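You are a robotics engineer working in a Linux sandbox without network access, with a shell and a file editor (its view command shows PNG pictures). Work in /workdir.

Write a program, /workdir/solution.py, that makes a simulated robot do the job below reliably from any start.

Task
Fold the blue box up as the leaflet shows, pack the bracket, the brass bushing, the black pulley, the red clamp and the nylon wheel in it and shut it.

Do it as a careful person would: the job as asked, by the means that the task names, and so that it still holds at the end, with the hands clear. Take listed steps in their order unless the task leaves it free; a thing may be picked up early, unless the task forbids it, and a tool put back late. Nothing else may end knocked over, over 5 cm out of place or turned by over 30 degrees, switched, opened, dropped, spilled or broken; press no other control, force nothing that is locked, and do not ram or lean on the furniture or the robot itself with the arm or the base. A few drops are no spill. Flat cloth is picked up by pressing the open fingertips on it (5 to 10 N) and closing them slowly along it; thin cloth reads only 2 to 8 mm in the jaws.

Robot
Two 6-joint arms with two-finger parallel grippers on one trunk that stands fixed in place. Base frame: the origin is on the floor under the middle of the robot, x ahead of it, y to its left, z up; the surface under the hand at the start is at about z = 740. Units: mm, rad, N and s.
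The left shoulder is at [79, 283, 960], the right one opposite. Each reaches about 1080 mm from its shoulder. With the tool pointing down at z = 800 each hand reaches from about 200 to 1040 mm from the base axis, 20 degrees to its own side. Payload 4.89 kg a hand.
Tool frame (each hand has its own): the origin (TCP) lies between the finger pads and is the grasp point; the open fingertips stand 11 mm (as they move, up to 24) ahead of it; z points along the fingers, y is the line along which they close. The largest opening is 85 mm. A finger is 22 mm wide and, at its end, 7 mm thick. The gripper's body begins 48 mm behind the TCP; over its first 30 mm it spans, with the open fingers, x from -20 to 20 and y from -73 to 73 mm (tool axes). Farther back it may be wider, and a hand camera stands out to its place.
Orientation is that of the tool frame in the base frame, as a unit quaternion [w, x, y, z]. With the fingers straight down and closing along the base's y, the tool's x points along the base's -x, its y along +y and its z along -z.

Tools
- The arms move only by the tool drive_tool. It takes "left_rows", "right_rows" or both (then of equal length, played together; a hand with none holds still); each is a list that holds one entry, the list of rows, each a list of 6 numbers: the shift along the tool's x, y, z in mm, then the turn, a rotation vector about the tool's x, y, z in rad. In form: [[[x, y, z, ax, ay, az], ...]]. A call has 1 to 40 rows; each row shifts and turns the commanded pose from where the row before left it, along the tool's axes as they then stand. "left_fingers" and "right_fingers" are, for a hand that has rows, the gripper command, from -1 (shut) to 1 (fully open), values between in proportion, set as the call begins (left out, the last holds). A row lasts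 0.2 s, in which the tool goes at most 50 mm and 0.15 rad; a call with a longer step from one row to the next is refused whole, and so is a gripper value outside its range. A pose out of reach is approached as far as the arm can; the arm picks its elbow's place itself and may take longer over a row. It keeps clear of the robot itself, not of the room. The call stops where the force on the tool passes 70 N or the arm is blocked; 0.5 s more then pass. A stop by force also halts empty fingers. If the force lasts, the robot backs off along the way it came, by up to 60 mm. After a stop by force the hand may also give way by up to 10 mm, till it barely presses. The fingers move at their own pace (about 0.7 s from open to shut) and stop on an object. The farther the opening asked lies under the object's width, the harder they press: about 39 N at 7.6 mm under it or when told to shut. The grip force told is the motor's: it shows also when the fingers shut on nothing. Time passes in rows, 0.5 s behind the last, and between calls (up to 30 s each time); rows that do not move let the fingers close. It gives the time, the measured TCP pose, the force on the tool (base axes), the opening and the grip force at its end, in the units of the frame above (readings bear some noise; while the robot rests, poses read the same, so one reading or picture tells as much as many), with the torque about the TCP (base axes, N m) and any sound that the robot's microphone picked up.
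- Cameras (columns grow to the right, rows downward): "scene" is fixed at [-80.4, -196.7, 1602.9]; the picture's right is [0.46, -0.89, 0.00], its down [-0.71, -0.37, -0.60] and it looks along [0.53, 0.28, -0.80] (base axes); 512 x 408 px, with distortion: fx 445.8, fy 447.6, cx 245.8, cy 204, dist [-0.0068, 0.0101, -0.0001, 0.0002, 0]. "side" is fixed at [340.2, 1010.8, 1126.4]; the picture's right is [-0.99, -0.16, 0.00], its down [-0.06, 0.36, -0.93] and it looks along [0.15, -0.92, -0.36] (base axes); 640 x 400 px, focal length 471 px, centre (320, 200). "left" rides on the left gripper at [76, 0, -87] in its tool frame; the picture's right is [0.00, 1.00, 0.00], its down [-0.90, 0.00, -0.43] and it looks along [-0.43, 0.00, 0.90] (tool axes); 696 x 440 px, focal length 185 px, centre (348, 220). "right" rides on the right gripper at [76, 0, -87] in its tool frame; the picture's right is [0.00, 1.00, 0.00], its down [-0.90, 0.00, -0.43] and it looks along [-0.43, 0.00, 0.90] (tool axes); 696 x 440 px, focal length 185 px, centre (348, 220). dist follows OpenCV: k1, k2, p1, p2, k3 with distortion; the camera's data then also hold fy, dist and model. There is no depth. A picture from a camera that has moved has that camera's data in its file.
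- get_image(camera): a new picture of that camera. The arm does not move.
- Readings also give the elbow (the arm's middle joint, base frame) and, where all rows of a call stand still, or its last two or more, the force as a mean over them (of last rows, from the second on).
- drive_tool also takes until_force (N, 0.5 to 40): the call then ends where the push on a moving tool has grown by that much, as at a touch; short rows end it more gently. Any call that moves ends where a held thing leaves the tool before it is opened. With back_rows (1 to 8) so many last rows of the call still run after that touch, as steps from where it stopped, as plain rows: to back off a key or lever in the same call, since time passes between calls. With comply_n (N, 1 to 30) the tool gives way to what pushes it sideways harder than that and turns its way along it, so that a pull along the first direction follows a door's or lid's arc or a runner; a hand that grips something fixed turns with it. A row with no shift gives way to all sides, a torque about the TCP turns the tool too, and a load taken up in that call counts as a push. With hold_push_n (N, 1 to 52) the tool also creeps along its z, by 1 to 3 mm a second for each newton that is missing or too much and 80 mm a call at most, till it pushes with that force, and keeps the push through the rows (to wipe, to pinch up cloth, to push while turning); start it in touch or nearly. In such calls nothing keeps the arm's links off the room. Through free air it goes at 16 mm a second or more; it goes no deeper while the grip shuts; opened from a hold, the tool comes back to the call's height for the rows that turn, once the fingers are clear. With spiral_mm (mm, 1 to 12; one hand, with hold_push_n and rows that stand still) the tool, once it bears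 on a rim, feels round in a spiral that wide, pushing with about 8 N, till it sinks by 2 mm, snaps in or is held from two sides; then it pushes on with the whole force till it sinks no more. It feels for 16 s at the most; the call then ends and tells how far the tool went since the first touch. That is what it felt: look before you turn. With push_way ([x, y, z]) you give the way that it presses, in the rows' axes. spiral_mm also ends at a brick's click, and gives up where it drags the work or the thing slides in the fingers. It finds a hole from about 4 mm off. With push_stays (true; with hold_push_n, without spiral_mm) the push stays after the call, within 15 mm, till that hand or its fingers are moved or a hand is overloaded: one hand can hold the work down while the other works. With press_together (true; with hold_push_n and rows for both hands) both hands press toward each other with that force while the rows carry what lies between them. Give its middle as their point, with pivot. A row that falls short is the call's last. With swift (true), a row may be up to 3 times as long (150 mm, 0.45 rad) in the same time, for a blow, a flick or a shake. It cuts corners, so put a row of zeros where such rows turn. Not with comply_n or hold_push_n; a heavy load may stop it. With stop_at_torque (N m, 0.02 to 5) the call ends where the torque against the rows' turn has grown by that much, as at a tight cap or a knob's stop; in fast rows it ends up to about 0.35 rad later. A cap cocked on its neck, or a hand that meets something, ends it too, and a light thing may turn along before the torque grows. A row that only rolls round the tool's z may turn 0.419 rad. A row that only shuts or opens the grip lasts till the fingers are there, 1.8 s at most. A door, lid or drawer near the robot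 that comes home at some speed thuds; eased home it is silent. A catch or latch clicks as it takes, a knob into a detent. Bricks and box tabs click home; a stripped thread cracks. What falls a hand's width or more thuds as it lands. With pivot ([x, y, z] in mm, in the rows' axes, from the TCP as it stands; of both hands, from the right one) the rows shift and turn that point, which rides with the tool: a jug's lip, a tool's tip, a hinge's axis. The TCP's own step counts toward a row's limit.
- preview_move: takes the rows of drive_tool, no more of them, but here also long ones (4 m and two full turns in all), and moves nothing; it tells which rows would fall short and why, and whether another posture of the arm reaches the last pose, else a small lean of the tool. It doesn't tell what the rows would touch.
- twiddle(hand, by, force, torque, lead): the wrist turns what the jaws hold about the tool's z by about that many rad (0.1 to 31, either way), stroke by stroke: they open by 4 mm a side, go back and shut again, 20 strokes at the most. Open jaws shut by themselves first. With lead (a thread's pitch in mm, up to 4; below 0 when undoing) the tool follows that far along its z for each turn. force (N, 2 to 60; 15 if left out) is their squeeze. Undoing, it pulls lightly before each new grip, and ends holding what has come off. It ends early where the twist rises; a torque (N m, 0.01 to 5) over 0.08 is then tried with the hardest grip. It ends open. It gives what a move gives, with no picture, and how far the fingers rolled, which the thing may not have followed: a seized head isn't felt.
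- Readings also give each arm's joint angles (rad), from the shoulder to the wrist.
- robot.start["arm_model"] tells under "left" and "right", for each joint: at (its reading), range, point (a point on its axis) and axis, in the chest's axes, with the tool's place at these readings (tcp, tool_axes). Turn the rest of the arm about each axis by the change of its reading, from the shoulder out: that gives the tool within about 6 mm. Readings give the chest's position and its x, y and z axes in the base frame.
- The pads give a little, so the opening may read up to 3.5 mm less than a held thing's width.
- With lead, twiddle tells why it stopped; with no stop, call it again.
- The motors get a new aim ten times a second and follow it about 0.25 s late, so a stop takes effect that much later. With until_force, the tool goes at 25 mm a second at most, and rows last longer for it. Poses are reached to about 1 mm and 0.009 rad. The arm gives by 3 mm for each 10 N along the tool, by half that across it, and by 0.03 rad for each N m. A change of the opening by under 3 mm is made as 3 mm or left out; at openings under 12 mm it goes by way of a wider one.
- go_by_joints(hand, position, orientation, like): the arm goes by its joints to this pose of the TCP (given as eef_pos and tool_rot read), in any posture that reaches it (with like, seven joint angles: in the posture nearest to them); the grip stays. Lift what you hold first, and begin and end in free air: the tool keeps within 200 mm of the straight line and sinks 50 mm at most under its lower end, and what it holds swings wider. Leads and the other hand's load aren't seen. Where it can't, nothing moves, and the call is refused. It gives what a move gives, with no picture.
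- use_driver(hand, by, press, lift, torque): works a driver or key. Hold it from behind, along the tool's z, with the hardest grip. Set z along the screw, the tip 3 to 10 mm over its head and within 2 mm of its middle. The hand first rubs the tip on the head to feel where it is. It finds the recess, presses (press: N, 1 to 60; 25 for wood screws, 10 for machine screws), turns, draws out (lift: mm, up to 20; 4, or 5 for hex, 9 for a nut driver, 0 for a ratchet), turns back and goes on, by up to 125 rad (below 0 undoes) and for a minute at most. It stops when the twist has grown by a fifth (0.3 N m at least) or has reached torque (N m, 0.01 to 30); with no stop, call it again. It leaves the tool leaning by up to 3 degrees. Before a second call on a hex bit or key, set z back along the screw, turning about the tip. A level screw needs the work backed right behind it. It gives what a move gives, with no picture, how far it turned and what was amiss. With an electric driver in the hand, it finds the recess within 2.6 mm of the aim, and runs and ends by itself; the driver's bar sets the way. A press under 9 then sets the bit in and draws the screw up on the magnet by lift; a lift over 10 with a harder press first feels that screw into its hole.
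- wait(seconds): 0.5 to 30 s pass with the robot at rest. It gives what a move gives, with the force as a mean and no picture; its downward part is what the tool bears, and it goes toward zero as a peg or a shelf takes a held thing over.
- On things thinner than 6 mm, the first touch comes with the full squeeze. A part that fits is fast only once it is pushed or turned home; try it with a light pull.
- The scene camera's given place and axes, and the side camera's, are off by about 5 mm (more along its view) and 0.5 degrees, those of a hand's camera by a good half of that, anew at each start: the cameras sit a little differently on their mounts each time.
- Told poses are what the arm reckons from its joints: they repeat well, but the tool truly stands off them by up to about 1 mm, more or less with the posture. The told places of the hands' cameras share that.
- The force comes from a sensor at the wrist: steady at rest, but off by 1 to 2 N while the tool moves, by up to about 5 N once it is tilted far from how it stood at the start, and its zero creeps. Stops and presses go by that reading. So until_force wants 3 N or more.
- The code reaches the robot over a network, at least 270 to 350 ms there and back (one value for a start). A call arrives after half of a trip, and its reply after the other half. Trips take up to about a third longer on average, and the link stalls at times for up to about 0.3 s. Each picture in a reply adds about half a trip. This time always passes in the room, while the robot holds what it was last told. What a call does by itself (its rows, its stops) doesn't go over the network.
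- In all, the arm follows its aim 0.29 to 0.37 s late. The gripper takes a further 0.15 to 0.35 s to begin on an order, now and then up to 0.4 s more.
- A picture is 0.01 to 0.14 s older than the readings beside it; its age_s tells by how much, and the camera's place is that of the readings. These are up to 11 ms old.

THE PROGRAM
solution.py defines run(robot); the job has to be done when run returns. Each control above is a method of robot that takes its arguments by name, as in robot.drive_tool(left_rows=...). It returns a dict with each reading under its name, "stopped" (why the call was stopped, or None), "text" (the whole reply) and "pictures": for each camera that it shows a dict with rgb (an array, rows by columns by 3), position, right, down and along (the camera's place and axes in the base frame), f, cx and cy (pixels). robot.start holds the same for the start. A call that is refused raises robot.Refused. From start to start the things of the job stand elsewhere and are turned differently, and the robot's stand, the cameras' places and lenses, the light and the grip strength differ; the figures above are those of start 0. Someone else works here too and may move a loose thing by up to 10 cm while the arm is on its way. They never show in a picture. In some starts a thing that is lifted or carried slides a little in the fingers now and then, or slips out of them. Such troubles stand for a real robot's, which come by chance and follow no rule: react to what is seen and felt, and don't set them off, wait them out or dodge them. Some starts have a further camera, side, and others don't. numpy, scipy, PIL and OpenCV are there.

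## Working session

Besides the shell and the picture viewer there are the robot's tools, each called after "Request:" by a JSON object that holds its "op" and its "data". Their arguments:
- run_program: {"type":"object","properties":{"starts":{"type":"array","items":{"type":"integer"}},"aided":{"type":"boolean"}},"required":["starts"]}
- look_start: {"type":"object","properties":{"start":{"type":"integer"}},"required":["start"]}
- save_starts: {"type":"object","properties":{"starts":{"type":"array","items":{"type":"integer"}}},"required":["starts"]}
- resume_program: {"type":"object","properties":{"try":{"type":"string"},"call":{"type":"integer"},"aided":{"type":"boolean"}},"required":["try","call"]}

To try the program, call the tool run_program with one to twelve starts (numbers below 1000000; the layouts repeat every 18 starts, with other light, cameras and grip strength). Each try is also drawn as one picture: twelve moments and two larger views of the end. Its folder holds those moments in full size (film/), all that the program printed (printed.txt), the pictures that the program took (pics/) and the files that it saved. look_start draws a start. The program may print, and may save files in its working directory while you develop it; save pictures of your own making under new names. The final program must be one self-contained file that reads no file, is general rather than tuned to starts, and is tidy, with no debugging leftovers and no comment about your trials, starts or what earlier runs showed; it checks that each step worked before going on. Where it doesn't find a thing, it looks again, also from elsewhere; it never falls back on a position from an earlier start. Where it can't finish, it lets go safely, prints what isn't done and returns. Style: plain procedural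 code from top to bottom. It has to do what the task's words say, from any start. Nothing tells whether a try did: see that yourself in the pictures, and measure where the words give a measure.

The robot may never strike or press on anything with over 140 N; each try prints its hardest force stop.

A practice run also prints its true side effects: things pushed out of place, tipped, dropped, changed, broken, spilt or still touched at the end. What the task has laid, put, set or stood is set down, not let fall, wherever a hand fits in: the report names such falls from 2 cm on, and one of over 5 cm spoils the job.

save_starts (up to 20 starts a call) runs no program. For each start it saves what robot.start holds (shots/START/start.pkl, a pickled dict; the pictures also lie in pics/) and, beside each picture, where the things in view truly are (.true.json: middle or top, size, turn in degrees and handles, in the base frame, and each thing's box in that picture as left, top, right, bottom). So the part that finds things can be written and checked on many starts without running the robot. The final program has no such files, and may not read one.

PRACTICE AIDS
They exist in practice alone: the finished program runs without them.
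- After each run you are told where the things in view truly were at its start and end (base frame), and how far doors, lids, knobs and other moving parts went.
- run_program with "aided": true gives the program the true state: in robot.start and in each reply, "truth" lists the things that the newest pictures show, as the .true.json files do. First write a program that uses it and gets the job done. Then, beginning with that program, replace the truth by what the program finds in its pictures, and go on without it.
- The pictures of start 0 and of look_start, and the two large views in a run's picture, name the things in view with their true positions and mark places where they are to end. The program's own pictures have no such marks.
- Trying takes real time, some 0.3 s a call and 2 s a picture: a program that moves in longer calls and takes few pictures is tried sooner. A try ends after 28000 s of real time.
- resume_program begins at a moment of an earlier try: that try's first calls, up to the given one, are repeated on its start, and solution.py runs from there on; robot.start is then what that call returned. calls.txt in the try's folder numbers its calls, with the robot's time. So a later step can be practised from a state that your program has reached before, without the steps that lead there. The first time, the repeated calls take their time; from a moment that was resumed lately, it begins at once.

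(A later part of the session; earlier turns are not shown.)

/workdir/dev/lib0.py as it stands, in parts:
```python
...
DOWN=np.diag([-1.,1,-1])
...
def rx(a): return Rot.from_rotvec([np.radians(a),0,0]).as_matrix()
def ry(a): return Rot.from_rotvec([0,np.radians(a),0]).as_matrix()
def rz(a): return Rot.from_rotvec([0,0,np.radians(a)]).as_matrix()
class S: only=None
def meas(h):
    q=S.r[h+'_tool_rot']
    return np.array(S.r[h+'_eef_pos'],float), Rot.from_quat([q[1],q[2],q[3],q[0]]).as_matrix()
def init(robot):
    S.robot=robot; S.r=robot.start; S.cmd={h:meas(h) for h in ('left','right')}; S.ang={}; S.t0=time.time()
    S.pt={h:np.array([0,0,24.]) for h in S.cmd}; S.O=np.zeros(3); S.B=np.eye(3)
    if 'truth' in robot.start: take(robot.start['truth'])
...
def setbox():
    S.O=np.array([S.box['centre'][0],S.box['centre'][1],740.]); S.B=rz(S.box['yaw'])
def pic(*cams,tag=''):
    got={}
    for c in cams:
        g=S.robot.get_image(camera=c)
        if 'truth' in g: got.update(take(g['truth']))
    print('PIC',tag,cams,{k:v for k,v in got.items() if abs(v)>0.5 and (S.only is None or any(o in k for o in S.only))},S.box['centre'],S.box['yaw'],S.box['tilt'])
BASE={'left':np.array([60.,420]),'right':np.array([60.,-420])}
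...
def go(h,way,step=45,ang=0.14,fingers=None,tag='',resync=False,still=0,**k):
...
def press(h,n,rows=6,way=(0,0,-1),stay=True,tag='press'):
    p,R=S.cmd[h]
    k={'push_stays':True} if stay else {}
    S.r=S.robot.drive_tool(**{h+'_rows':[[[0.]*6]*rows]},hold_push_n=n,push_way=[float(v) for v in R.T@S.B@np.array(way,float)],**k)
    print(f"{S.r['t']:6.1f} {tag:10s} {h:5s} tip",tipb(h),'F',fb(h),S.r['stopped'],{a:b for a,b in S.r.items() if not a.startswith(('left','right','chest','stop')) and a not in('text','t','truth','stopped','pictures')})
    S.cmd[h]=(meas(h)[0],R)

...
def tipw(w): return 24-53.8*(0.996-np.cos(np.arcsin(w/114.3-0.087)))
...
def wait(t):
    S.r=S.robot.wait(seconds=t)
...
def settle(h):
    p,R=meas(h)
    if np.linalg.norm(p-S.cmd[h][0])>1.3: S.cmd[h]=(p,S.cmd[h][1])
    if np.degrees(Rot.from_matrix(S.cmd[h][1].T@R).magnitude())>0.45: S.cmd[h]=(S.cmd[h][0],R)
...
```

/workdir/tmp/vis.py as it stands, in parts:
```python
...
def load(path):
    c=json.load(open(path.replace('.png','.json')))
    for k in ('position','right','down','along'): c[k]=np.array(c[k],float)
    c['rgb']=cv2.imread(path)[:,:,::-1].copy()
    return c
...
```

Request:
{"op": "resume_program", "data": {"try": "028_start1", "call": 186, "aided": true}}

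```text
start 1: the program ran to its end; ended at 573 s after 67 calls; force stops 0; side effects: none; picture: runs/033_start1/film.png
truly, at the start (base frame, mm): blue box middle [433.0, 171.0, 741.0], turned 1.0 degrees; bracket middle [318.0, -206.0, 749.0], turned 0.0 degrees; blue box inside top [433.0, 172.0, 743.0], turned 1.0 degrees; brass bushing middle [360.0, -72.0, 750.0], turned 18.0 degrees; black pulley middle [378.0, -138.0, 749.0], turned 129.0 degrees; red clamp middle [445.0, -87.0, 749.0], turned -112.0 degrees; nylon wheel middle [485.0, -194.0, 750.0], turned 177.0 degrees; box leaflet middle [723.0, 253.0, 873.0], turned -78.0 degrees; blue box right side middle [549.0, 173.0, 741.0], turned to 0.0 degrees (shut 90.0, open 0.0); blue box right front ear middle [551.0, 60.0, 741.0], turned to -0.0 degrees (shut 90.0, open 0.0); blue box front wall middle [435.0, 59.0, 741.0], turned to -0.0 degrees (shut 90.0, open 0.0); blue box right back ear middle [547.0, 283.0, 741.0], turned to 0.0 degrees (shut 90.0, open 0.0); blue box wall top middle [435.0, 32.0, 741.0], turned to -0.0 degrees (shut 90.0, open 0.0); blue box inner wall middle [436.0, 4.0, 741.0], turned to 0.0 degrees (shut 90.0, open 0.0); green work shirt middle [535.0, -544.0, 781.0], its own corners (two of the hem, then the upper outer ends) [[399.0, -500.0, 742.0], [535.0, -526.0, 741.0], [449.0, -620.0, 743.0], [465.0, -465.0, 741.0]], the middle of its top edge [674.0, -553.0, 749.0], 13% lying open; blue box back wall middle [431.0, 282.0, 741.0], turned to -0.0 degrees (shut 90.0, open 0.0)
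truly, at the end (base frame, mm): blue box middle [483.0, 54.0, 741.0], turned 1.0 degrees; bracket middle [481.0, 91.0, 752.0], turned 1.0 degrees; blue box inside top [483.0, 56.0, 743.0], turned 1.0 degrees; brass bushing middle [427.0, 90.0, 753.0], turned 23.0 degrees; black pulley middle [448.0, 28.0, 752.0], turned 131.0 degrees; red clamp middle [536.0, 92.0, 752.0], turned -179.0 degrees; nylon wheel middle [519.0, 30.0, 753.0], turned 178.0 degrees; blue box wall top middle [484.0, -29.0, 791.0], turned to 88.7 degrees (shut 90.0, open 0.0); blue box right side middle [574.0, 56.0, 766.0], turned to 89.1 degrees (shut 90.0, open 0.0); blue box inner wall middle [484.0, -25.0, 767.0], turned to 90.4 degrees (shut 90.0, open 0.0); blue box front wall middle [484.0, -32.0, 766.0], turned to 89.4 degrees (shut 90.0, open 0.0); blue box right back ear middle [546.0, 138.0, 766.0], turned to 91.2 degrees (shut 90.0, open 0.0); blue box lid flap middle [479.0, 298.0, 897.0], turned to 66.2 degrees (shut 90.0, open 0.0); blue box left side middle [391.0, 53.0, 766.0], turned to 90.1 degrees (shut 90.0, open 0.0); blue box back wall middle [481.0, 160.0, 757.0], turned to 40.3 degrees (shut 90.0, open 0.0); blue box left back ear middle [418.0, 135.0, 766.0], turned to 93.6 degrees (shut 90.0, open 0.0)
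truly, parts that move: blue box right side turns from 90 (shut) to 0 (open) degrees: 0 at the start, 0 to 89.1 on the way, 89.1 at the end; blue box right front ear turns from 90 (shut) to 0 (open) degrees: -0 at the start, -0 to -0 on the way, -0 at the end; blue box front wall turns from 90 (shut) to 0 (open) degrees: -0 at the start, -0 to 89.4 on the way, 89.4 at the end; blue box right back ear turns from 90 (shut) to 0 (open) degrees: 0 at the start, 0 to 91.3 on the way, 91.2 at the end; blue box wall top turns from 90 (shut) to 0 (open) degrees: -0 at the start, -0 to 88.8 on the way, 88.7 at the end; blue box inner wall turns from 90 (shut) to 0 (open) degrees: 0 at the start, 0 to 90.4 on the way, 90.4 at the end; blue box back wall turns from 90 (shut) to 0 (open) degrees: -0 at the start, -0.2 to 90.6 on the way, 40.3 at the end; blue box lid turns from 90 (shut) to 0 (open) degrees: 0.1 at the start, -0.7 to 0.2 on the way, -0.6 at the end
 flap': 66.2, 'right side': 89.1, 'back wall': 40.3, 'right back ear': 91.2} [483.0, 54.0, 741.0] 1.0 0
 542.9            right tip [445.2 -87.3   4.6] err [ 0.2 -0.3  0.6] rot [0.1 0.1 0.2] F [0.3 0.  0.1] w 48.0  
 545.3            right tip [445.1 -87.3   4.6] err [ 0.1 -0.3  0.6] rot [0.1 0.1 0.2] F [ 0.3 -0.1  0.1] w 26.0  
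 547.2            right tip [444.7 -86.6  90.8] err [-0.3  0.4  0.8] rot [0.1 0.1 0.2] F [ 0.7  0.  -0.7] w 26.0  
red clamp [0.05, -0.31, -0.34]
 550.6            right tip [53.9 36.2 14.9] err [-0.1  0.5 -0.1] rot [ 0.6  0.  -0. ] F [-0.  -0.3 -0.1] w 26.0  
 552.3            right tip [54.3 36.1  7.5] err [0.3 0.4 2.5] rot [ 0.6  0.  -0. ] F [0.4 0.1 0.7] w 26.0 stopped in row 3 (right hand): the force on the tool changed by as much as was asked; the  
 554.5            right tip [54.3 36.1  7.5] err [0. 0. 0.] rot [ 0.6  0.  -0. ] F [0.3 0.2 0.1] w 36.4  
 556.0 up         right tip [54.3 35.9 97.8] err [-0.  -0.3  0.3] rot [ 0.5  0.  -0. ] F [ 0.2 -0.2 -0.6] w 36.4  
PIC  ('right',) {'right back ear': 91.2, 'right side': 89.1, 'back wall': 40.3, 'right lid wing': 103.3, 'lid flap': 66.2, 'left back ear': 93.6, 'lid': -0.6} [483.0, 54.0, 741.0] 1.0 0
 559.7            right tip [ 483.9 -193.6    3.6] err [-1.1  0.4 -0.4] rot [ 0.   0.  -0.1] F [ 0.4 -0.3  0.3] w 58.4  
 562.0            right tip [ 483.9 -193.6    3. ] err [-1.1  0.4 -1. ] rot [ 0.   0.  -0.1] F [ 0.3 -0.2  0.8] w 36.0  
 564.0            right tip [ 484.5 -193.9   89.5] err [-0.5  0.1 -0.5] rot [ 0.   0.  -0.1] F [ 0.2  0.1 -0.7] w 36.0  
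nylon wheel [-0.17, 0.06, -0.16]
 566.7            right tip [ 34.6 -25.2  15.3] err [-0.4  0.6  0.3] rot [-0.5 -0.1 -0. ] F [0.3 0.3 0.2] w 36.0  
 568.6            right tip [ 34.5 -25.2   6.3] err [-0.5  0.7  1.3] rot [-0.3 -0.1 -0. ] F [0.7 0.1 0.2] w 36.0 stopped in row 3 (right hand): the force on the tool changed by as much as was asked; the  
 570.7            right tip [ 34.5 -25.3   6.2] err [-0.  -0.1 -0.1] rot [-0.3 -0.1 -0. ] F [ 0.5 -0.   0. ] w 45.6  
 572.3 up         right tip [ 34.2 -25.7  96.1] err [-0.3 -0.5 -0.2] rot [-0.3 -0.1 -0. ] F [ 0.1  0.3 -0.4] w 45.6  
PIC  ('right',) {'right side': 89.1, 'right back ear': 91.2, 'lid flap': 66.2, 'left side': 90.1, 'back wall': 40.3, 'left back ear': 93.6} [483.0, 54.0, 741.0] 1.0 0
{'bracket': [481.0, 91.0, 752.0], 'brass bushing': [427.0, 90.0, 753.0], 'black pulley': [448.0, 28.0, 752.0], 'red clamp': [536.0, 92.0, 752.0], 'nylon wheel': [519.0, 30.0, 753.0]}
```

```bash
cd /workdir; cat > dev/e28.py <<'E'
def lidpt(e,s,d,x=0,a=90):
    e,a=np.radians(e),np.radians(a)
    return np.array([x,86.5+49.5*np.cos(a)-s*np.cos(e)+d*np.sin(e),1.4+49.5*np.sin(a)+s*np.sin(e)+d*np.cos(e)])
def run(robot):
    init(robot); pic('right'); setbox(); print(S.box)
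    S.only=('back wall','lid')
    RH=rx(30)@rz(90)@DOWN
    S.pt['right']=np.array([11.,0,24])
    go('right',[([0,-83,110],RH),([0,-83,58],RH)],fingers=-1)
    press('right',15)
    h='left'; R=rz(-90)@DOWN; RL=rx(-40)@R
    S.pt[h]=np.array([-11.,0,24])
    go(h,[([0,290,200],R)],fingers=-1); pic(h)
    def A(a): return ([0,88+212.5*np.cos(np.radians(a)),212.5*np.sin(np.radians(a))-25],R)
    go(h,[([0,290,95],R)]+[A(a) for a in range(35,91,5)],still=1); pic(h,'right')
    def F(e,s=75):
        p=lidpt(e,s,1.4)
        if e<40: p=lidpt(e,s-22,1.4)-RL[:,0]*22
        return (p,RL)
    go(h,[F(90,135),F(90)],step=20,still=1); pic(h,'right')
    go(h,[F(e) for e in range(85,47,-5)],still=1); pic(h,'right')
    go('right',[([0,-120,90],RH)]); settle('right')
    w=70; S.pt['right']=np.array([0,-w/2,tipw(w)])
    def V(e,s,back=0):
        R=rx(22.2-e)@DOWN
        return (lidpt(e,s,-25)-back*R[:,2],R)
    go('right',[([0,-160,200],V(26,188)[1])],fingers=2*w/85-1)
    go(h,[F(e) for e in range(45,27,-5)]+[F(28)],still=1); pic(h,'right')
    go('right',[V(28,188,60),V(28,188),V(25,188)],step=20,still=1); pic(h,'right')
    RS=rx(-30)@R
    go(h,[([0,110,100],RS),([0,105,38],RS),([0,88,38],RS)],step=20,still=1); pic(h,'right')
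    go('right',[V(25,s) for s in (178,170,164,158)],step=5,still=1); pic(h,'right')
    go('right',[V(e,158) for e in (22,19,17)],step=5,still=1); pic(h,'right')
    go('right',[V(e,158) for e in (15,13.5,12)],step=5,still=1); pic(h,'right')
    go('right',[V(12,190)],step=8,still=1); pic(h,'right')
    go('right',[V(e,190) for e in (9,6,3,1)],step=8,still=1); pic(h,'right')
    go('right',[V(e,190) for e in (0,-1)],step=8,still=1); pic(h,'right')
    go('right',[V(-1,190,50)],step=15,still=1); pic(h,'right')
    go(h,[([0,130,60],RS)]); pic(h,'right')
    wait(20); pic(h,'right')
E
cat dev/lib0.py dev/e28.py > solution.py; tail -3 runs/033_start1/calls.txt
```

```text
251 570.7 s drive_tool
252 572.3 s drive_tool
253 572.6 s get_image
```

Request:
{"op": "resume_program", "data": {"try": "033_start1", "call": 252, "aided": true}}

```text
start 1: the program ran to its end; ended at 658 s after 52 calls; force stops 0; side effects: none; picture: runs/034_start1/film.png
truly, at the start (base frame, mm): blue box middle [433.0, 171.0, 741.0], turned 1.0 degrees; bracket middle [318.0, -206.0, 749.0], turned 0.0 degrees; blue box inside top [433.0, 172.0, 743.0], turned 1.0 degrees; brass bushing middle [360.0, -72.0, 750.0], turned 18.0 degrees; black pulley middle [378.0, -138.0, 749.0], turned 129.0 degrees; red clamp middle [445.0, -87.0, 749.0], turned -112.0 degrees; nylon wheel middle [485.0, -194.0, 750.0], turned 177.0 degrees; box leaflet middle [723.0, 253.0, 873.0], turned -78.0 degrees; blue box right side middle [549.0, 173.0, 741.0], turned to 0.0 degrees (shut 90.0, open 0.0); blue box right front ear middle [551.0, 60.0, 741.0], turned to -0.0 degrees (shut 90.0, open 0.0); blue box front wall middle [435.0, 59.0, 741.0], turned to -0.0 degrees (shut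 90.0, open 0.0); blue box right back ear middle [547.0, 283.0, 741.0], turned to 0.0 degrees (shut 90.0, open 0.0); blue box wall top middle [435.0, 32.0, 741.0], turned to -0.0 degrees (shut 90.0, open 0.0); blue box inner wall middle [436.0, 4.0, 741.0], turned to 0.0 degrees (shut 90.0, open 0.0); green work shirt middle [535.0, -544.0, 781.0], its own corners (two of the hem, then the upper outer ends) [[399.0, -500.0, 742.0], [535.0, -526.0, 741.0], [449.0, -620.0, 743.0], [465.0, -465.0, 741.0]], the middle of its top edge [674.0, -553.0, 749.0], 13% lying open; blue box back wall middle [431.0, 282.0, 741.0], turned to -0.0 degrees (shut 90.0, open 0.0)
truly, at the end (base frame, mm): blue box middle [483.0, 52.0, 741.0], turned 1.0 degrees; bracket middle [481.0, 89.0, 752.0], turned 1.0 degrees; brass bushing middle [427.0, 87.0, 753.0], turned 23.0 degrees; black pulley middle [448.0, 25.0, 752.0], turned 131.0 degrees; red clamp middle [537.0, 90.0, 752.0], turned -179.0 degrees; nylon wheel middle [519.0, 27.0, 753.0], turned 178.0 degrees; blue box wall top middle [484.0, -32.0, 791.0], turned to 88.8 degrees (shut 90.0, open 0.0); blue box lid flap middle [484.0, -24.0, 769.0], turned to 87.0 degrees (shut 90.0, open 0.0); blue box front wall middle [484.0, -35.0, 766.0], turned to 89.4 degrees (shut 90.0, open 0.0); blue box inner wall middle [484.0, -28.0, 767.0], turned to 90.3 degrees (shut 90.0, open 0.0); blue box back wall middle [482.0, 139.0, 766.0], turned to 87.6 degrees (shut 90.0, open 0.0); blue box left back ear middle [418.0, 134.0, 766.0], turned to 90.7 degrees (shut 90.0, open 0.0); blue box right back ear middle [546.0, 135.0, 766.0], turned to 90.2 degrees (shut 90.0, open 0.0); blue box lid middle [483.0, 59.0, 790.0], turned to 92.7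 degrees (shut 90.0, open 0.0); blue box right lid wing middle [566.0, 56.0, 771.0], turned to 103.2 degrees (shut 90.0, open 0.0); blue box left lid wing middle [396.0, 54.0, 771.0], turned to 89.9 degrees (shut 90.0, open 0.0)
truly, parts that move: blue box right side turns from 90 (shut) to 0 (open) degrees: 0 at the start, 0 to 89.2 on the way, 89.1 at the end; blue box right front ear turns from 90 (shut) to 0 (open) degrees: -0 at the start, -0 to -0 on the way, -0 at the end; blue box front wall turns from 90 (shut) to 0 (open) degrees: -0 at the start, -0 to 89.8 on the way, 89.4 at the end; blue box right back ear turns from 90 (shut) to 0 (open) degrees: 0 at the start, 0 to 91.9 on the way, 90.2 at the end; blue box wall top turns from 90 (shut) to 0 (open) degrees: -0 at the start, -0 to 88.8 on the way, 88.8 at the end; blue box inner wall turns from 90 (shut) to 0 (open) degrees: 0 at the start, 0 to 90.4 on the way, 90.3 at the end; blue box back wall turns from 90 (shut) to 0 (open) degrees: -0 at the start, -0.2 to 90.6 on the way, 87.6 at the end; blue box lid flap turns from 90 (shut) to 0 (open) degrees: 65.1 at the start, 65.1 to 125.2 on the way, 87 at the end
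.3] err [ 0.2  0.1 -0.5] rot [0.2 0.1 0.2] F [0.9 1.1 0.9] w 70.8  
PIC  ('left', 'right') {'lid flap': 66.2, 'lid': 64.0, 'back wall': 90.6, 'right lid wing': 103.3, 'left lid wing': 89.9} [483.0, 54.0, 741.0] 1.0 0
 610.5            left  tip [-0.7 88.7 38.7] err [-0.8  0.7  0.7] rot [-0.1 -0.1 -0.3] F [ 2.9 -0.2 -1. ] w 0.0  
PIC  ('left', 'right') {'lid flap': 66.2, 'back wall': 90.6, 'lid': 64.1, 'right lid wing': 103.3} [483.0, 54.0, 741.0] 1.0 0
 614.2            right tip [  0.6 -67.7  95.3] err [ 0.7 -0.4  0.1] rot [0.3 0.1 0.2] F [ 0.5 -2.3  1.9] w 70.8  
PIC  ('left', 'right') {'lid flap': 96.0, 'back wall': 88.5, 'lid': 66.4, 'right lid wing': 103.2} [483.0, 55.0, 741.0] 1.0 0
 617.4            right tip [  0.6 -72.8  73.6] err [ 0.6 -0.8  0.2] rot [ 0.4 -0.   0.1] F [ 0.1 -1.7  0.9] w 70.8  
PIC  ('left', 'right') {'lid flap': 95.8, 'back wall': 89.2, 'lid': 73.4, 'right lid wing': 103.2} [483.0, 55.0, 741.0] 1.0 0
 620.1            right tip [  0.5 -73.8  59.5] err [ 0.6 -0.5  0.1] rot [0.2 0.  0.1] F [-0.8 -2.1  0.4] w 70.8  
PIC  ('left', 'right') {'lid flap': 97.4, 'back wall': 89.0, 'lid': 78.6, 'right lid wing': 103.2} [483.0, 55.0, 741.0] 1.0 0
 623.1            right tip [   0.3 -104.2   66. ] err [0.3 0.3 0. ] rot [-0.   0.   0.1] F [0.3 0.8 0.4] w 70.8  
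PIC  ('left', 'right') {'lid flap': 95.1, 'back wall': 89.3, 'lid': 77.8, 'right lid wing': 103.2} [483.0, 52.0, 741.0] 1.0 0
 626.7            right tip [   0.1 -104.2   29.6] err [ 0.2 -0.1  0.1] rot [0.5 0.  0.1] F [-1.  -0.9 -0.5] w 70.8  
PIC  ('left', 'right') {'lid flap': 88.4, 'back wall': 87.5, 'lid': 91.0, 'right lid wing': 103.2} [483.0, 52.0, 741.0] 1.0 0
 629.3            right tip [   0.4 -103.7   23.1] err [ 0.4 -0.5  0.3] rot [0.4 0.1 0.1] F [-1.1 -0.3  0.4] w 70.8  
PIC  ('left', 'right') {'lid flap': 87.0, 'back wall': 87.6, 'lid': 92.7} [483.0, 52.0, 741.0] 1.0 0
 632.3            right tip [   0.7 -123.2   68.5] err [ 0.7 -0.3 -0.2] rot [0.4 0.  0.1] F [-0.6 -0.3 -1.8] w 70.8  
PIC  ('left', 'right') {'back wall': 87.6, 'lid flap': 87.0, 'lid': 92.7, 'right lid wing': 103.2} [483.0, 52.0, 741.0] 1.0 0
 634.7            left  tip [ -0.9 130.5  60.8] err [-0.9  0.5  0.7] rot [-0.  -0.1 -0.2] F [ 2.3 -0.5 -1.6] w 0.0  
PIC  ('left', 'right') {'lid flap': 87.0, 'back wall': 87.6, 'lid': 92.7, 'right lid wing': 103.2} [483.0, 52.0, 741.0] 1.0 0
PIC  ('left', 'right') {'lid flap': 87.0, 'back wall': 87.6, 'lid': 92.7, 'right lid wing': 103.2} [483.0, 52.0, 741.0] 1.0 0
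```

```bash
cd /workdir; cut -c1-170 runs/034_start1/printed.txt | head -22
```

```text
PIC  ('right',) {'wall top': 88.7, 'right side': 89.1, 'inner wall': 90.4, 'front wall': 89.4, 'right back ear': 91.2, 'lid flap': 66.2, 'left side': 90.1, 'back wall': 4
{'name': 'blue box', 'centre': [483.0, 54.0, 741.0], 'size': [183.0, 173.0, 3.0], 'yaw': 1.0, 'tilt': 0, 'foot_top_z': [740.0, 743.0]}
 576.6            right tip [  0.3 -82.9  58.1] err [0.3 0.3 0.1] rot [0.  0.3 0.1] F [-0.7 -1.  -1.4] w 0.0  
 578.8 press      right tip [  0.5 -82.5  51.5] F [-4.  -1.7 15.2] None {}
 582.3            left  tip [ -1.1 290.2 200.6] err [-1.   0.2  0.6] rot [ 0.2  0.1 -0.1] F [ 0.8  0.3 -0.1] w 0.0  
PIC  ('left',) {'lid flap': 66.2, 'lid': -0.6} [483.0, 55.0, 741.0] 1.0 0
 587.0            left  tip [ -1.   87.6 188.1] err [-0.9 -0.5  0.6] rot [ 0.2  0.1 -0.1] F [ 0.9  0.4 -0.3] w 0.0  
PIC  ('left', 'right') {'lid flap': 66.2, 'lid': 5.7, 'right lid wing': 103.3, 'left lid wing': 89.9} [483.0, 55.0, 741.0] 1.0 0
 590.7            left  tip [ -1.   88.2 126.7] err [-1.   0.3  0.9] rot [-0.   0.1 -0.1] F [ 2.7  0.5 -1.4] w 0.0  
PIC  ('left', 'right') {'lid': 5.6, 'right lid wing': 103.3, 'lid flap': 66.2, 'left lid wing': 89.9, 'back wall': 86.6} [483.0, 55.0, 741.0] 1.0 0
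 594.4            left  tip [ -0.9  39.9 110.1] err [-0.9  0.5  0.8] rot [ 0. -0.  0.] F [3.3 0.3 0. ] w 0.0  
PIC  ('left', 'right') {'lid': 38.4, 'right lid wing': 103.3, 'back wall': 90.6, 'left lid wing': 89.9, 'lid flap': 66.2} [483.0, 55.0, 741.0] 1.0 0
 596.8            right tip [  -0.9 -120.1   83.8] err [-0.9 -0.  -6.2] rot [0.1 0.2 0.1] F [-1.1 -0.7 -2. ] w 0.0  
 600.1            right tip [   0.3 -159.7  200.3] err [0.3 0.3 0.3] rot [0.1 0.2 0.1] F [ 0.7  0.3 -0.1] w 70.8  
 602.3            left  tip [-0.6 24.3 92.6] err [-0.6  0.8  1.4] rot [0.1 0.1 0. ] F [ 2.9  1.4 -0.2] w 0.0  
PIC  ('left', 'right') {'lid': 59.1, 'back wall': 90.6, 'right lid wing': 103.3, 'left lid wing': 89.9, 'lid flap': 66.2} [483.0, 54.0, 741.0] 1.0 0
 606.3            right tip [  0.  -94.4 107.3] err [ 0.2  0.1 -0.5] rot [0.2 0.1 0.2] F [0.9 1.1 0.9] w 70.8  
PIC  ('left', 'right') {'lid flap': 66.2, 'lid': 64.0, 'back wall': 90.6, 'right lid wing': 103.3, 'left lid wing': 89.9} [483.0, 54.0, 741.0] 1.0 0
 610.5            left  tip [-0.7 88.7 38.7] err [-0.8  0.7  0.7] rot [-0.1 -0.1 -0.3] F [ 2.9 -0.2 -1. ] w 0.0  
PIC  ('left', 'right') {'lid flap': 66.2, 'back wall': 90.6, 'lid': 64.1, 'right lid wing': 103.3} [483.0, 54.0, 741.0] 1.0 0
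 614.2            right tip [  0.6 -67.7  95.3] err [ 0.7 -0.4  0.1] rot [0.3 0.1 0.2] F [ 0.5 -2.3  1.9] w 70.8  
PIC  ('left', 'right') {'lid flap': 96.0, 'back wall': 88.5, 'lid': 66.4, 'right lid wing': 103.2} [483.0, 55.0, 741.0] 1.0 0
```

View /workdir/runs/034_start1/film.png

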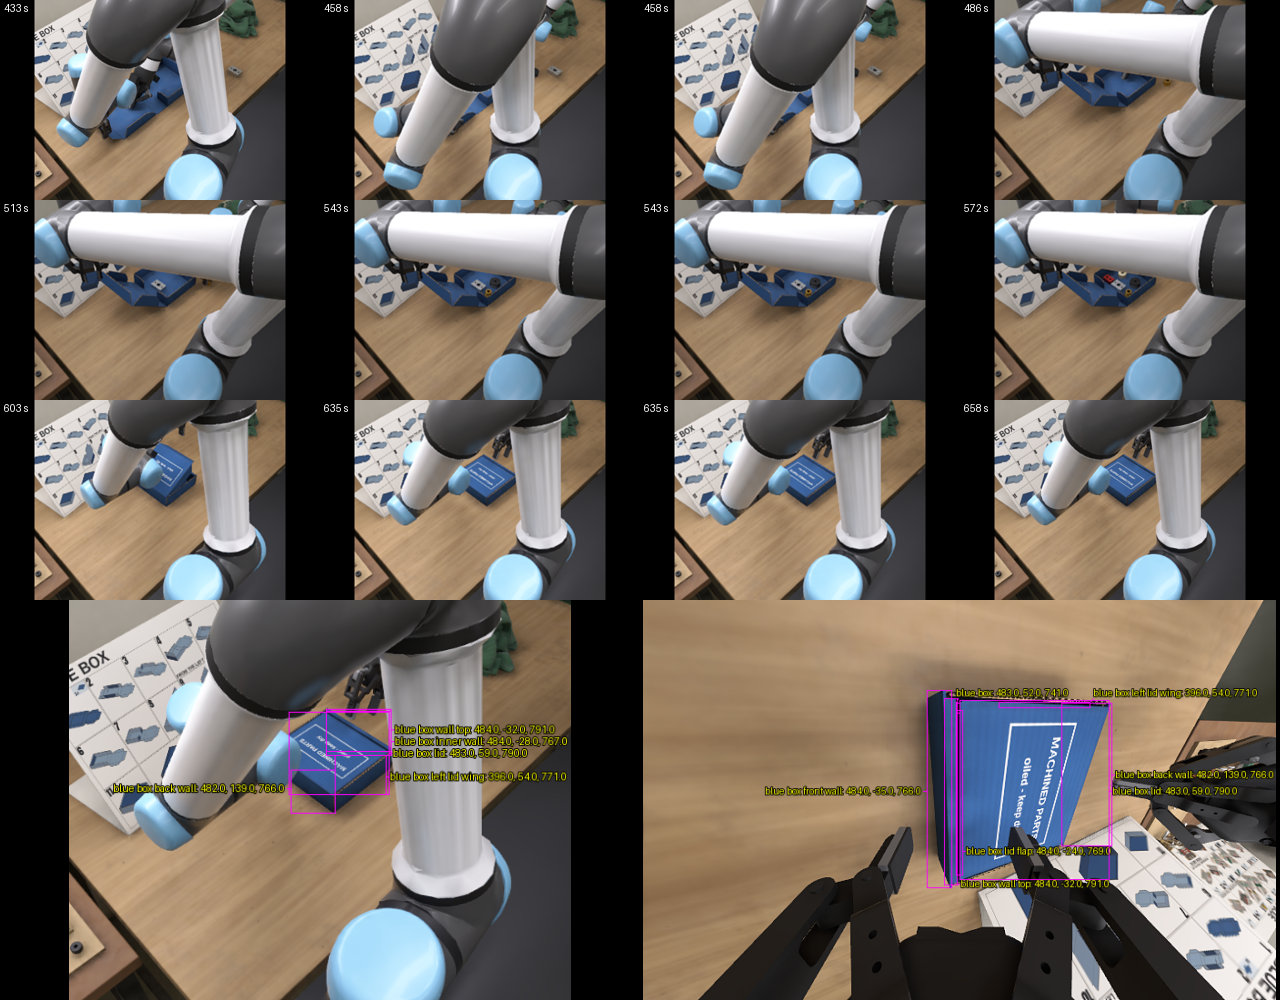

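```bash
cd /workdir; python - <<'E'
import pickle,json,glob,numpy as np
from scipy.spatial.transform import Rotation as Rot
for n in range(18):
    s=pickle.load(open(f'shots/{n}/start.pkl','rb'))
    T={}
    for f in glob.glob(f'shots/{n}/pics/*.true.json'):
        t=json.load(open(f)); t=t['things'] if isinstance(t,dict) else t
        for x in t: T[x['name']]=x
    def yaw(h):
        q=s[h+'_tool_rot']; R=Rot.from_quat([q[1],q[2],q[3],q[0]]).as_matrix(); return round(np.degrees(np.arctan2(-R[1,0],-R[0,0]))),round(R[2,2],2)
    b=T['blue box']; l=T.get('box leaflet',{})
    print(n,np.round(s['left_eef_pos']),yaw('left'),np.round(s['right_eef_pos']),yaw('right'),s['chest position'][2],b['centre'],b['yaw'],l.get('centre'),l.get('yaw'),[k[0] for k in s['pictures']], s['pictures']['left']['f'],s['pictures']['right']['f'],s['pictures']['left']['rgb'].shape[:2],'dist' in s['pictures']['left'])
print(s['pictures']['left'].keys(), s['pictures']['scene'].keys())
E
```

```text
0 [700. 375. 979.] (0, np.float64(-1.0)) [ 552. -218. 1014.] (0, np.float64(-1.0)) 959.8 [477.0, 211.0, 741.0] -1.0 [752.0, 205.0, 873.0] -107.0 ['s', 'r', 'l', 's'] 185.3 185.3 (440, 696) False
1 [ 544.  135. 1039.] (0, np.float64(-1.0)) [ 706. -326.  991.] (0, np.float64(-1.0)) 960.1 [433.0, 171.0, 741.0] 1.0 [723.0, 253.0, 873.0] -78.0 ['s', 'r', 'l', 's'] 185.3 185.3 (440, 696) False
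2 [594. 324. 988.] (0, np.float64(-1.0)) [ 652. -144. 1018.] (0, np.float64(-1.0)) 960.1 [562.0, 257.0, 741.0] 16.0 None None ['s', 'r', 'l', 's'] 185.3 185.3 (440, 696) False
3 [ 570.  178. 1058.] (0, np.float64(-1.0)) [ 491. -349. 1036.] (0, np.float64(-1.0)) 959.9 [536.0, 132.0, 741.0] -12.0 [800.0, 172.0, 873.0] -96.0 ['s', 'r', 'l', 's'] 185.3 185.3 (440, 696) False
4 [ 612.  284. 1016.] (0, np.float64(-1.0)) [ 639. -342. 1006.] (0, np.float64(-1.0)) 959.8 [655.0, 92.0, 741.0] 50.0 None None ['s', 'r', 'l', 's'] 185.3 185.3 (440, 696) False
5 [ 547.  120. 1077.] (0, np.float64(-1.0)) [ 506. -321. 1051.] (0, np.float64(-1.0)) 959.8 [419.0, 66.0, 741.0] -21.0 [790.0, 138.0, 873.0] -100.0 ['s', 'r', 'l', 's'] 185.3 185.3 (440, 696) False
6 [602. 330. 988.] (0, np.float64(-1.0)) [ 551. -100.  989.] (0, np.float64(-1.0)) 959.9 [592.0, 297.0, 741.0] -29.0 None None ['s', 'r', 'l', 's'] 185.3 185.3 (440, 696) False
7 [ 606.  283. 1039.] (0, np.float64(-1.0)) [ 626. -259. 1044.] (0, np.float64(-1.0)) 960.0 [488.0, 173.0, 741.0] 0.0 [837.0, 302.0, 873.0] -86.0 ['s', 'r', 'l', 's'] 185.3 185.3 (440, 696) False
8 [ 573.  274. 1064.] (0, np.float64(-1.0)) [ 544. -136.  996.] (0, np.float64(-1.0)) 960.0 [404.0, 252.0, 741.0] 9.0 [785.0, 228.0, 873.0] -76.0 ['s', 'r', 'l', 's'] 185.3 185.3 (440, 696) False
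9 [ 607.  130. 1046.] (0, np.float64(-1.0)) [ 520. -441. 1059.] (0, np.float64(-1.0)) 960.1 [410.0, 106.0, 741.0] 0.0 [735.0, 21.0, 873.0] -101.0 ['s', 'r', 'l', 's'] 185.3 185.3 (440, 696) False
10 [ 574.  147. 1012.] (0, np.float64(-1.0)) [ 575. -287.  999.] (0, np.float64(-1.0)) 960.0 [464.0, 230.0, 741.0] 29.0 [783.0, 259.0, 873.0] -82.0 ['s', 'r', 'l', 's'] 185.3 185.3 (440, 696) False
11 [ 557.   60. 1065.] (0, np.float64(-1.0)) [ 546. -538. 1024.] (0, np.float64(-1.0)) 960.0 [536.0, 22.0, 741.0] 4.0 [797.0, 156.0, 873.0] -93.0 ['s', 'r', 'l', 's'] 185.3 185.3 (440, 696) False
12 [579. 319. 987.] (0, np.float64(-1.0)) [ 517. -216. 1066.] (0, np.float64(-1.0)) 960.1 [494.0, 215.0, 741.0] -32.0 None None ['s', 'r', 'l', 's'] 185.3 185.3 (440, 696) False
13 [ 516.  217. 1030.] (0, np.float64(-1.0)) [ 712. -339. 1004.] (0, np.float64(-1.0)) 960.0 [449.0, 175.0, 741.0] 14.0 None None ['s', 'r', 'l', 's'] 185.3 185.3 (440, 696) False
14 [541. 300. 979.] (0, np.float64(-1.0)) [ 619. -276. 1044.] (0, np.float64(-1.0)) 960.0 [496.0, 172.0, 741.0] 31.0 None None ['s', 'r', 'l', 's'] 185.3 185.3 (440, 696) False
15 [646.  30. 982.] (0, np.float64(-1.0)) [ 464. -369. 1059.] (0, np.float64(-1.0)) 960.0 [442.0, 57.0, 741.0] 17.0 [759.0, 108.0, 873.0] -91.0 ['s', 'r', 'l', 's'] 185.3 185.3 (440, 696) False
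16 [ 657.  388. 1067.] (0, np.float64(-1.0)) [ 654. -252.  984.] (0, np.float64(-1.0)) 960.1 [557.0, 245.0, 741.0] 3.0 [789.0, 302.0, 873.0] -86.0 ['s', 'r', 'l', 's'] 185.3 185.3 (440, 696) False
17 [ 671.  422. 1026.] (0, np.float64(-1.0)) [ 545. -130.  972.] (0, np.float64(-1.0)) 960.1 [455.0, 244.0, 741.0] 15.0 [832.0, 143.0, 873.0] -108.0 ['s', 'r', 'l', 's'] 185.3 185.3 (440, 696) False
dict_keys(['position', 'right', 'down', 'along', 'f', 'cx', 'cy', 'age_s', 'rgb']) dict_keys(['position', 'right', 'down', 'along', 'f', 'cx', 'cy', 'fy', 'dist', 'model', 'age_s', 'rgb'])
```

```bash
cd /workdir; cat tmp/sheet.py; ls -d runs/*/pics | while read d; do echo $d $(ls $d | wc -l); done | head -12; cat dev/e1.py | head -40
```

```text
import sys,glob,cv2,numpy as np
d=sys.argv[1] if sys.argv[1]!='-' else sorted(glob.glob('runs/*'))[-1]
fs=sorted(glob.glob(d+'/pics/*.png'))
a,b=(int(sys.argv[2]),int(sys.argv[3])) if len(sys.argv)>3 else (0,99)
fs=fs[a:b]; cols=int(sys.argv[4]) if len(sys.argv)>4 else 3
ims=[]
for f in fs:
    im=cv2.imread(f); im=cv2.resize(im,(560,354)); cv2.putText(im,f.split('/')[-1][:-4],(4,16),0,0.55,(0,255,255),2); ims.append(im)
while len(ims)%cols: ims.append(np.zeros_like(ims[0]))
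cv2.imwrite('tmp/a.png',np.vstack([np.hstack(ims[i:i+cols]) for i in range(0,len(ims),cols)]))
runs/002_start0/pics 30
runs/003_start1/pics 46
runs/004_start1/pics 38
runs/005_start1/pics 16
runs/006_start1/pics 20
runs/007_start1/pics 10
runs/008_start1/pics 34
runs/009_start1/pics 12
runs/010_start7/pics 62
runs/011_start7/pics 60
runs/012_start1/pics 8
runs/013_start1/pics 12
def run(robot):
    init(robot); setbox(); print(S.box)
    RH=rx(30)@rz(90)@DOWN      # right hand leans to -y
    RL=rx(0)@rz(90)@DOWN
    go('right',[([30,-60,150],RH)],fingers=-1)
    go('left',[([-170,0,200],RL)],fingers=-1)
    go('left',[([-170,20,10],RL)])
    go('left',[([-170,20,-10],RL)],step=2,until_force=3,tag='touch')
    z0=tipb('left')[2]
    go('left',[([-170,20,z0+5],RL)])
    go('left',[([-170,20,z0+5],RL)])
    go('right',[([30,-40,20],RH)])
    go('right',[([30,-40,-10],RH)],step=2,until_force=15,tag='hold')
    pic('side','scene')
    go('left',[([-155,20,z0+1],RL)])
    go('left',[([-135,20,z0+1],RL)],step=1,until_force=4,tag='edge')
    t=tipb('left'); pic('left')
    r=-t[0]-91.5-7
    print('r',r)
    for a in (5,10,20,30,45,60,75,90):
        A=np.radians(a)
        x=-91.5-7-(r-1)*np.cos(A); z=z0+1+r*np.sin(A)*(1 if a<25 else 0.8)
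        go('left',[([x,20,z],RL)],step=2,tag=f'a{a}')
        print('   right',fb('right'))
        pic('side')
    go('left',[([-160,20,z],RL)],step=10)
    pic('side')
    robot.wait(seconds=10)
    pic('side')
    for x in (-85,-75,-65):
        go('left',[([x,20,25],RL)],step=5)
        pic('side')
        go('left',[([-160,20,25],RL)],step=10)
        pic('side')
    print(time.time()-S.t0)
```

```bash
cd /workdir; cat > dev/e29.py <<'E'
CAM=np.array([76.,0,-87])
def view(h,cam,yaw,tilt=25.5,via=(),tag=''):
    R=rz(yaw)@ry(tilt)@DOWN; S.pt[h]=CAM
    go(h,list(via)+[(cam,R)],still=1,fingers=1,tag=tag)
    shot(h,tag)
def shot(h,tag):
    g=S.robot.get_image(camera=h); p,R=meas(h)
    S.log.append(dict(tag=tag,hand=h,p=p.tolist(),R=R.tolist(),w=S.r[h+'_grip_width']))
    for x in g['truth']['things'] if isinstance(g['truth'],dict) else g['truth']: S.all[x['name']]=x
def park(h):
    s=1 if h=='left' else -1; S.pt[h]=np.zeros(3)
    go(h,[([480,500*s,1080],DOWN)])
def run(robot):
    init(robot); S.log=[]; S.all={}
    for h in ('left','right'):
        S.pt[h]=np.zeros(3); p,R=S.cmd[h]; go(h,[([p[0]-20,p[1],max(p[2],1050)],R)]); park(h)
    view('left',[520,330,1150],60,tag='s'); view('left',[640,200,1150],0,tag='s'); view('left',[560,100,1150],-90,tag='s'); park('left')
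    view('right',[520,-100,1150],-60,tag='s'); view('right',[620,-100,1150],0,tag='s'); view('right',[560,60,1150],90,tag='s')
    try:
        for n in ('bracket','brass bushing','black pulley','red clamp','nylon wheel'):
            if n not in S.all: continue
            c=np.array(S.all[n]['centre'][:2])
            if np.linalg.norm(c-BASE['right'])>880: continue
            view('right',[*c,960],20,tag='top '+n)
            S.pt['right']=np.zeros(3); go('right',[([*c,800],DOWN)],still=1); shot('right','pre '+n)
            go('right',[([*c,860],DOWN)])
    finally:
        json.dump(dict(log=S.log,truth=S.all),open('log.json','w'))
E
cat dev/lib0.py dev/e29.py > solution.py
```

```text
(no output)
```

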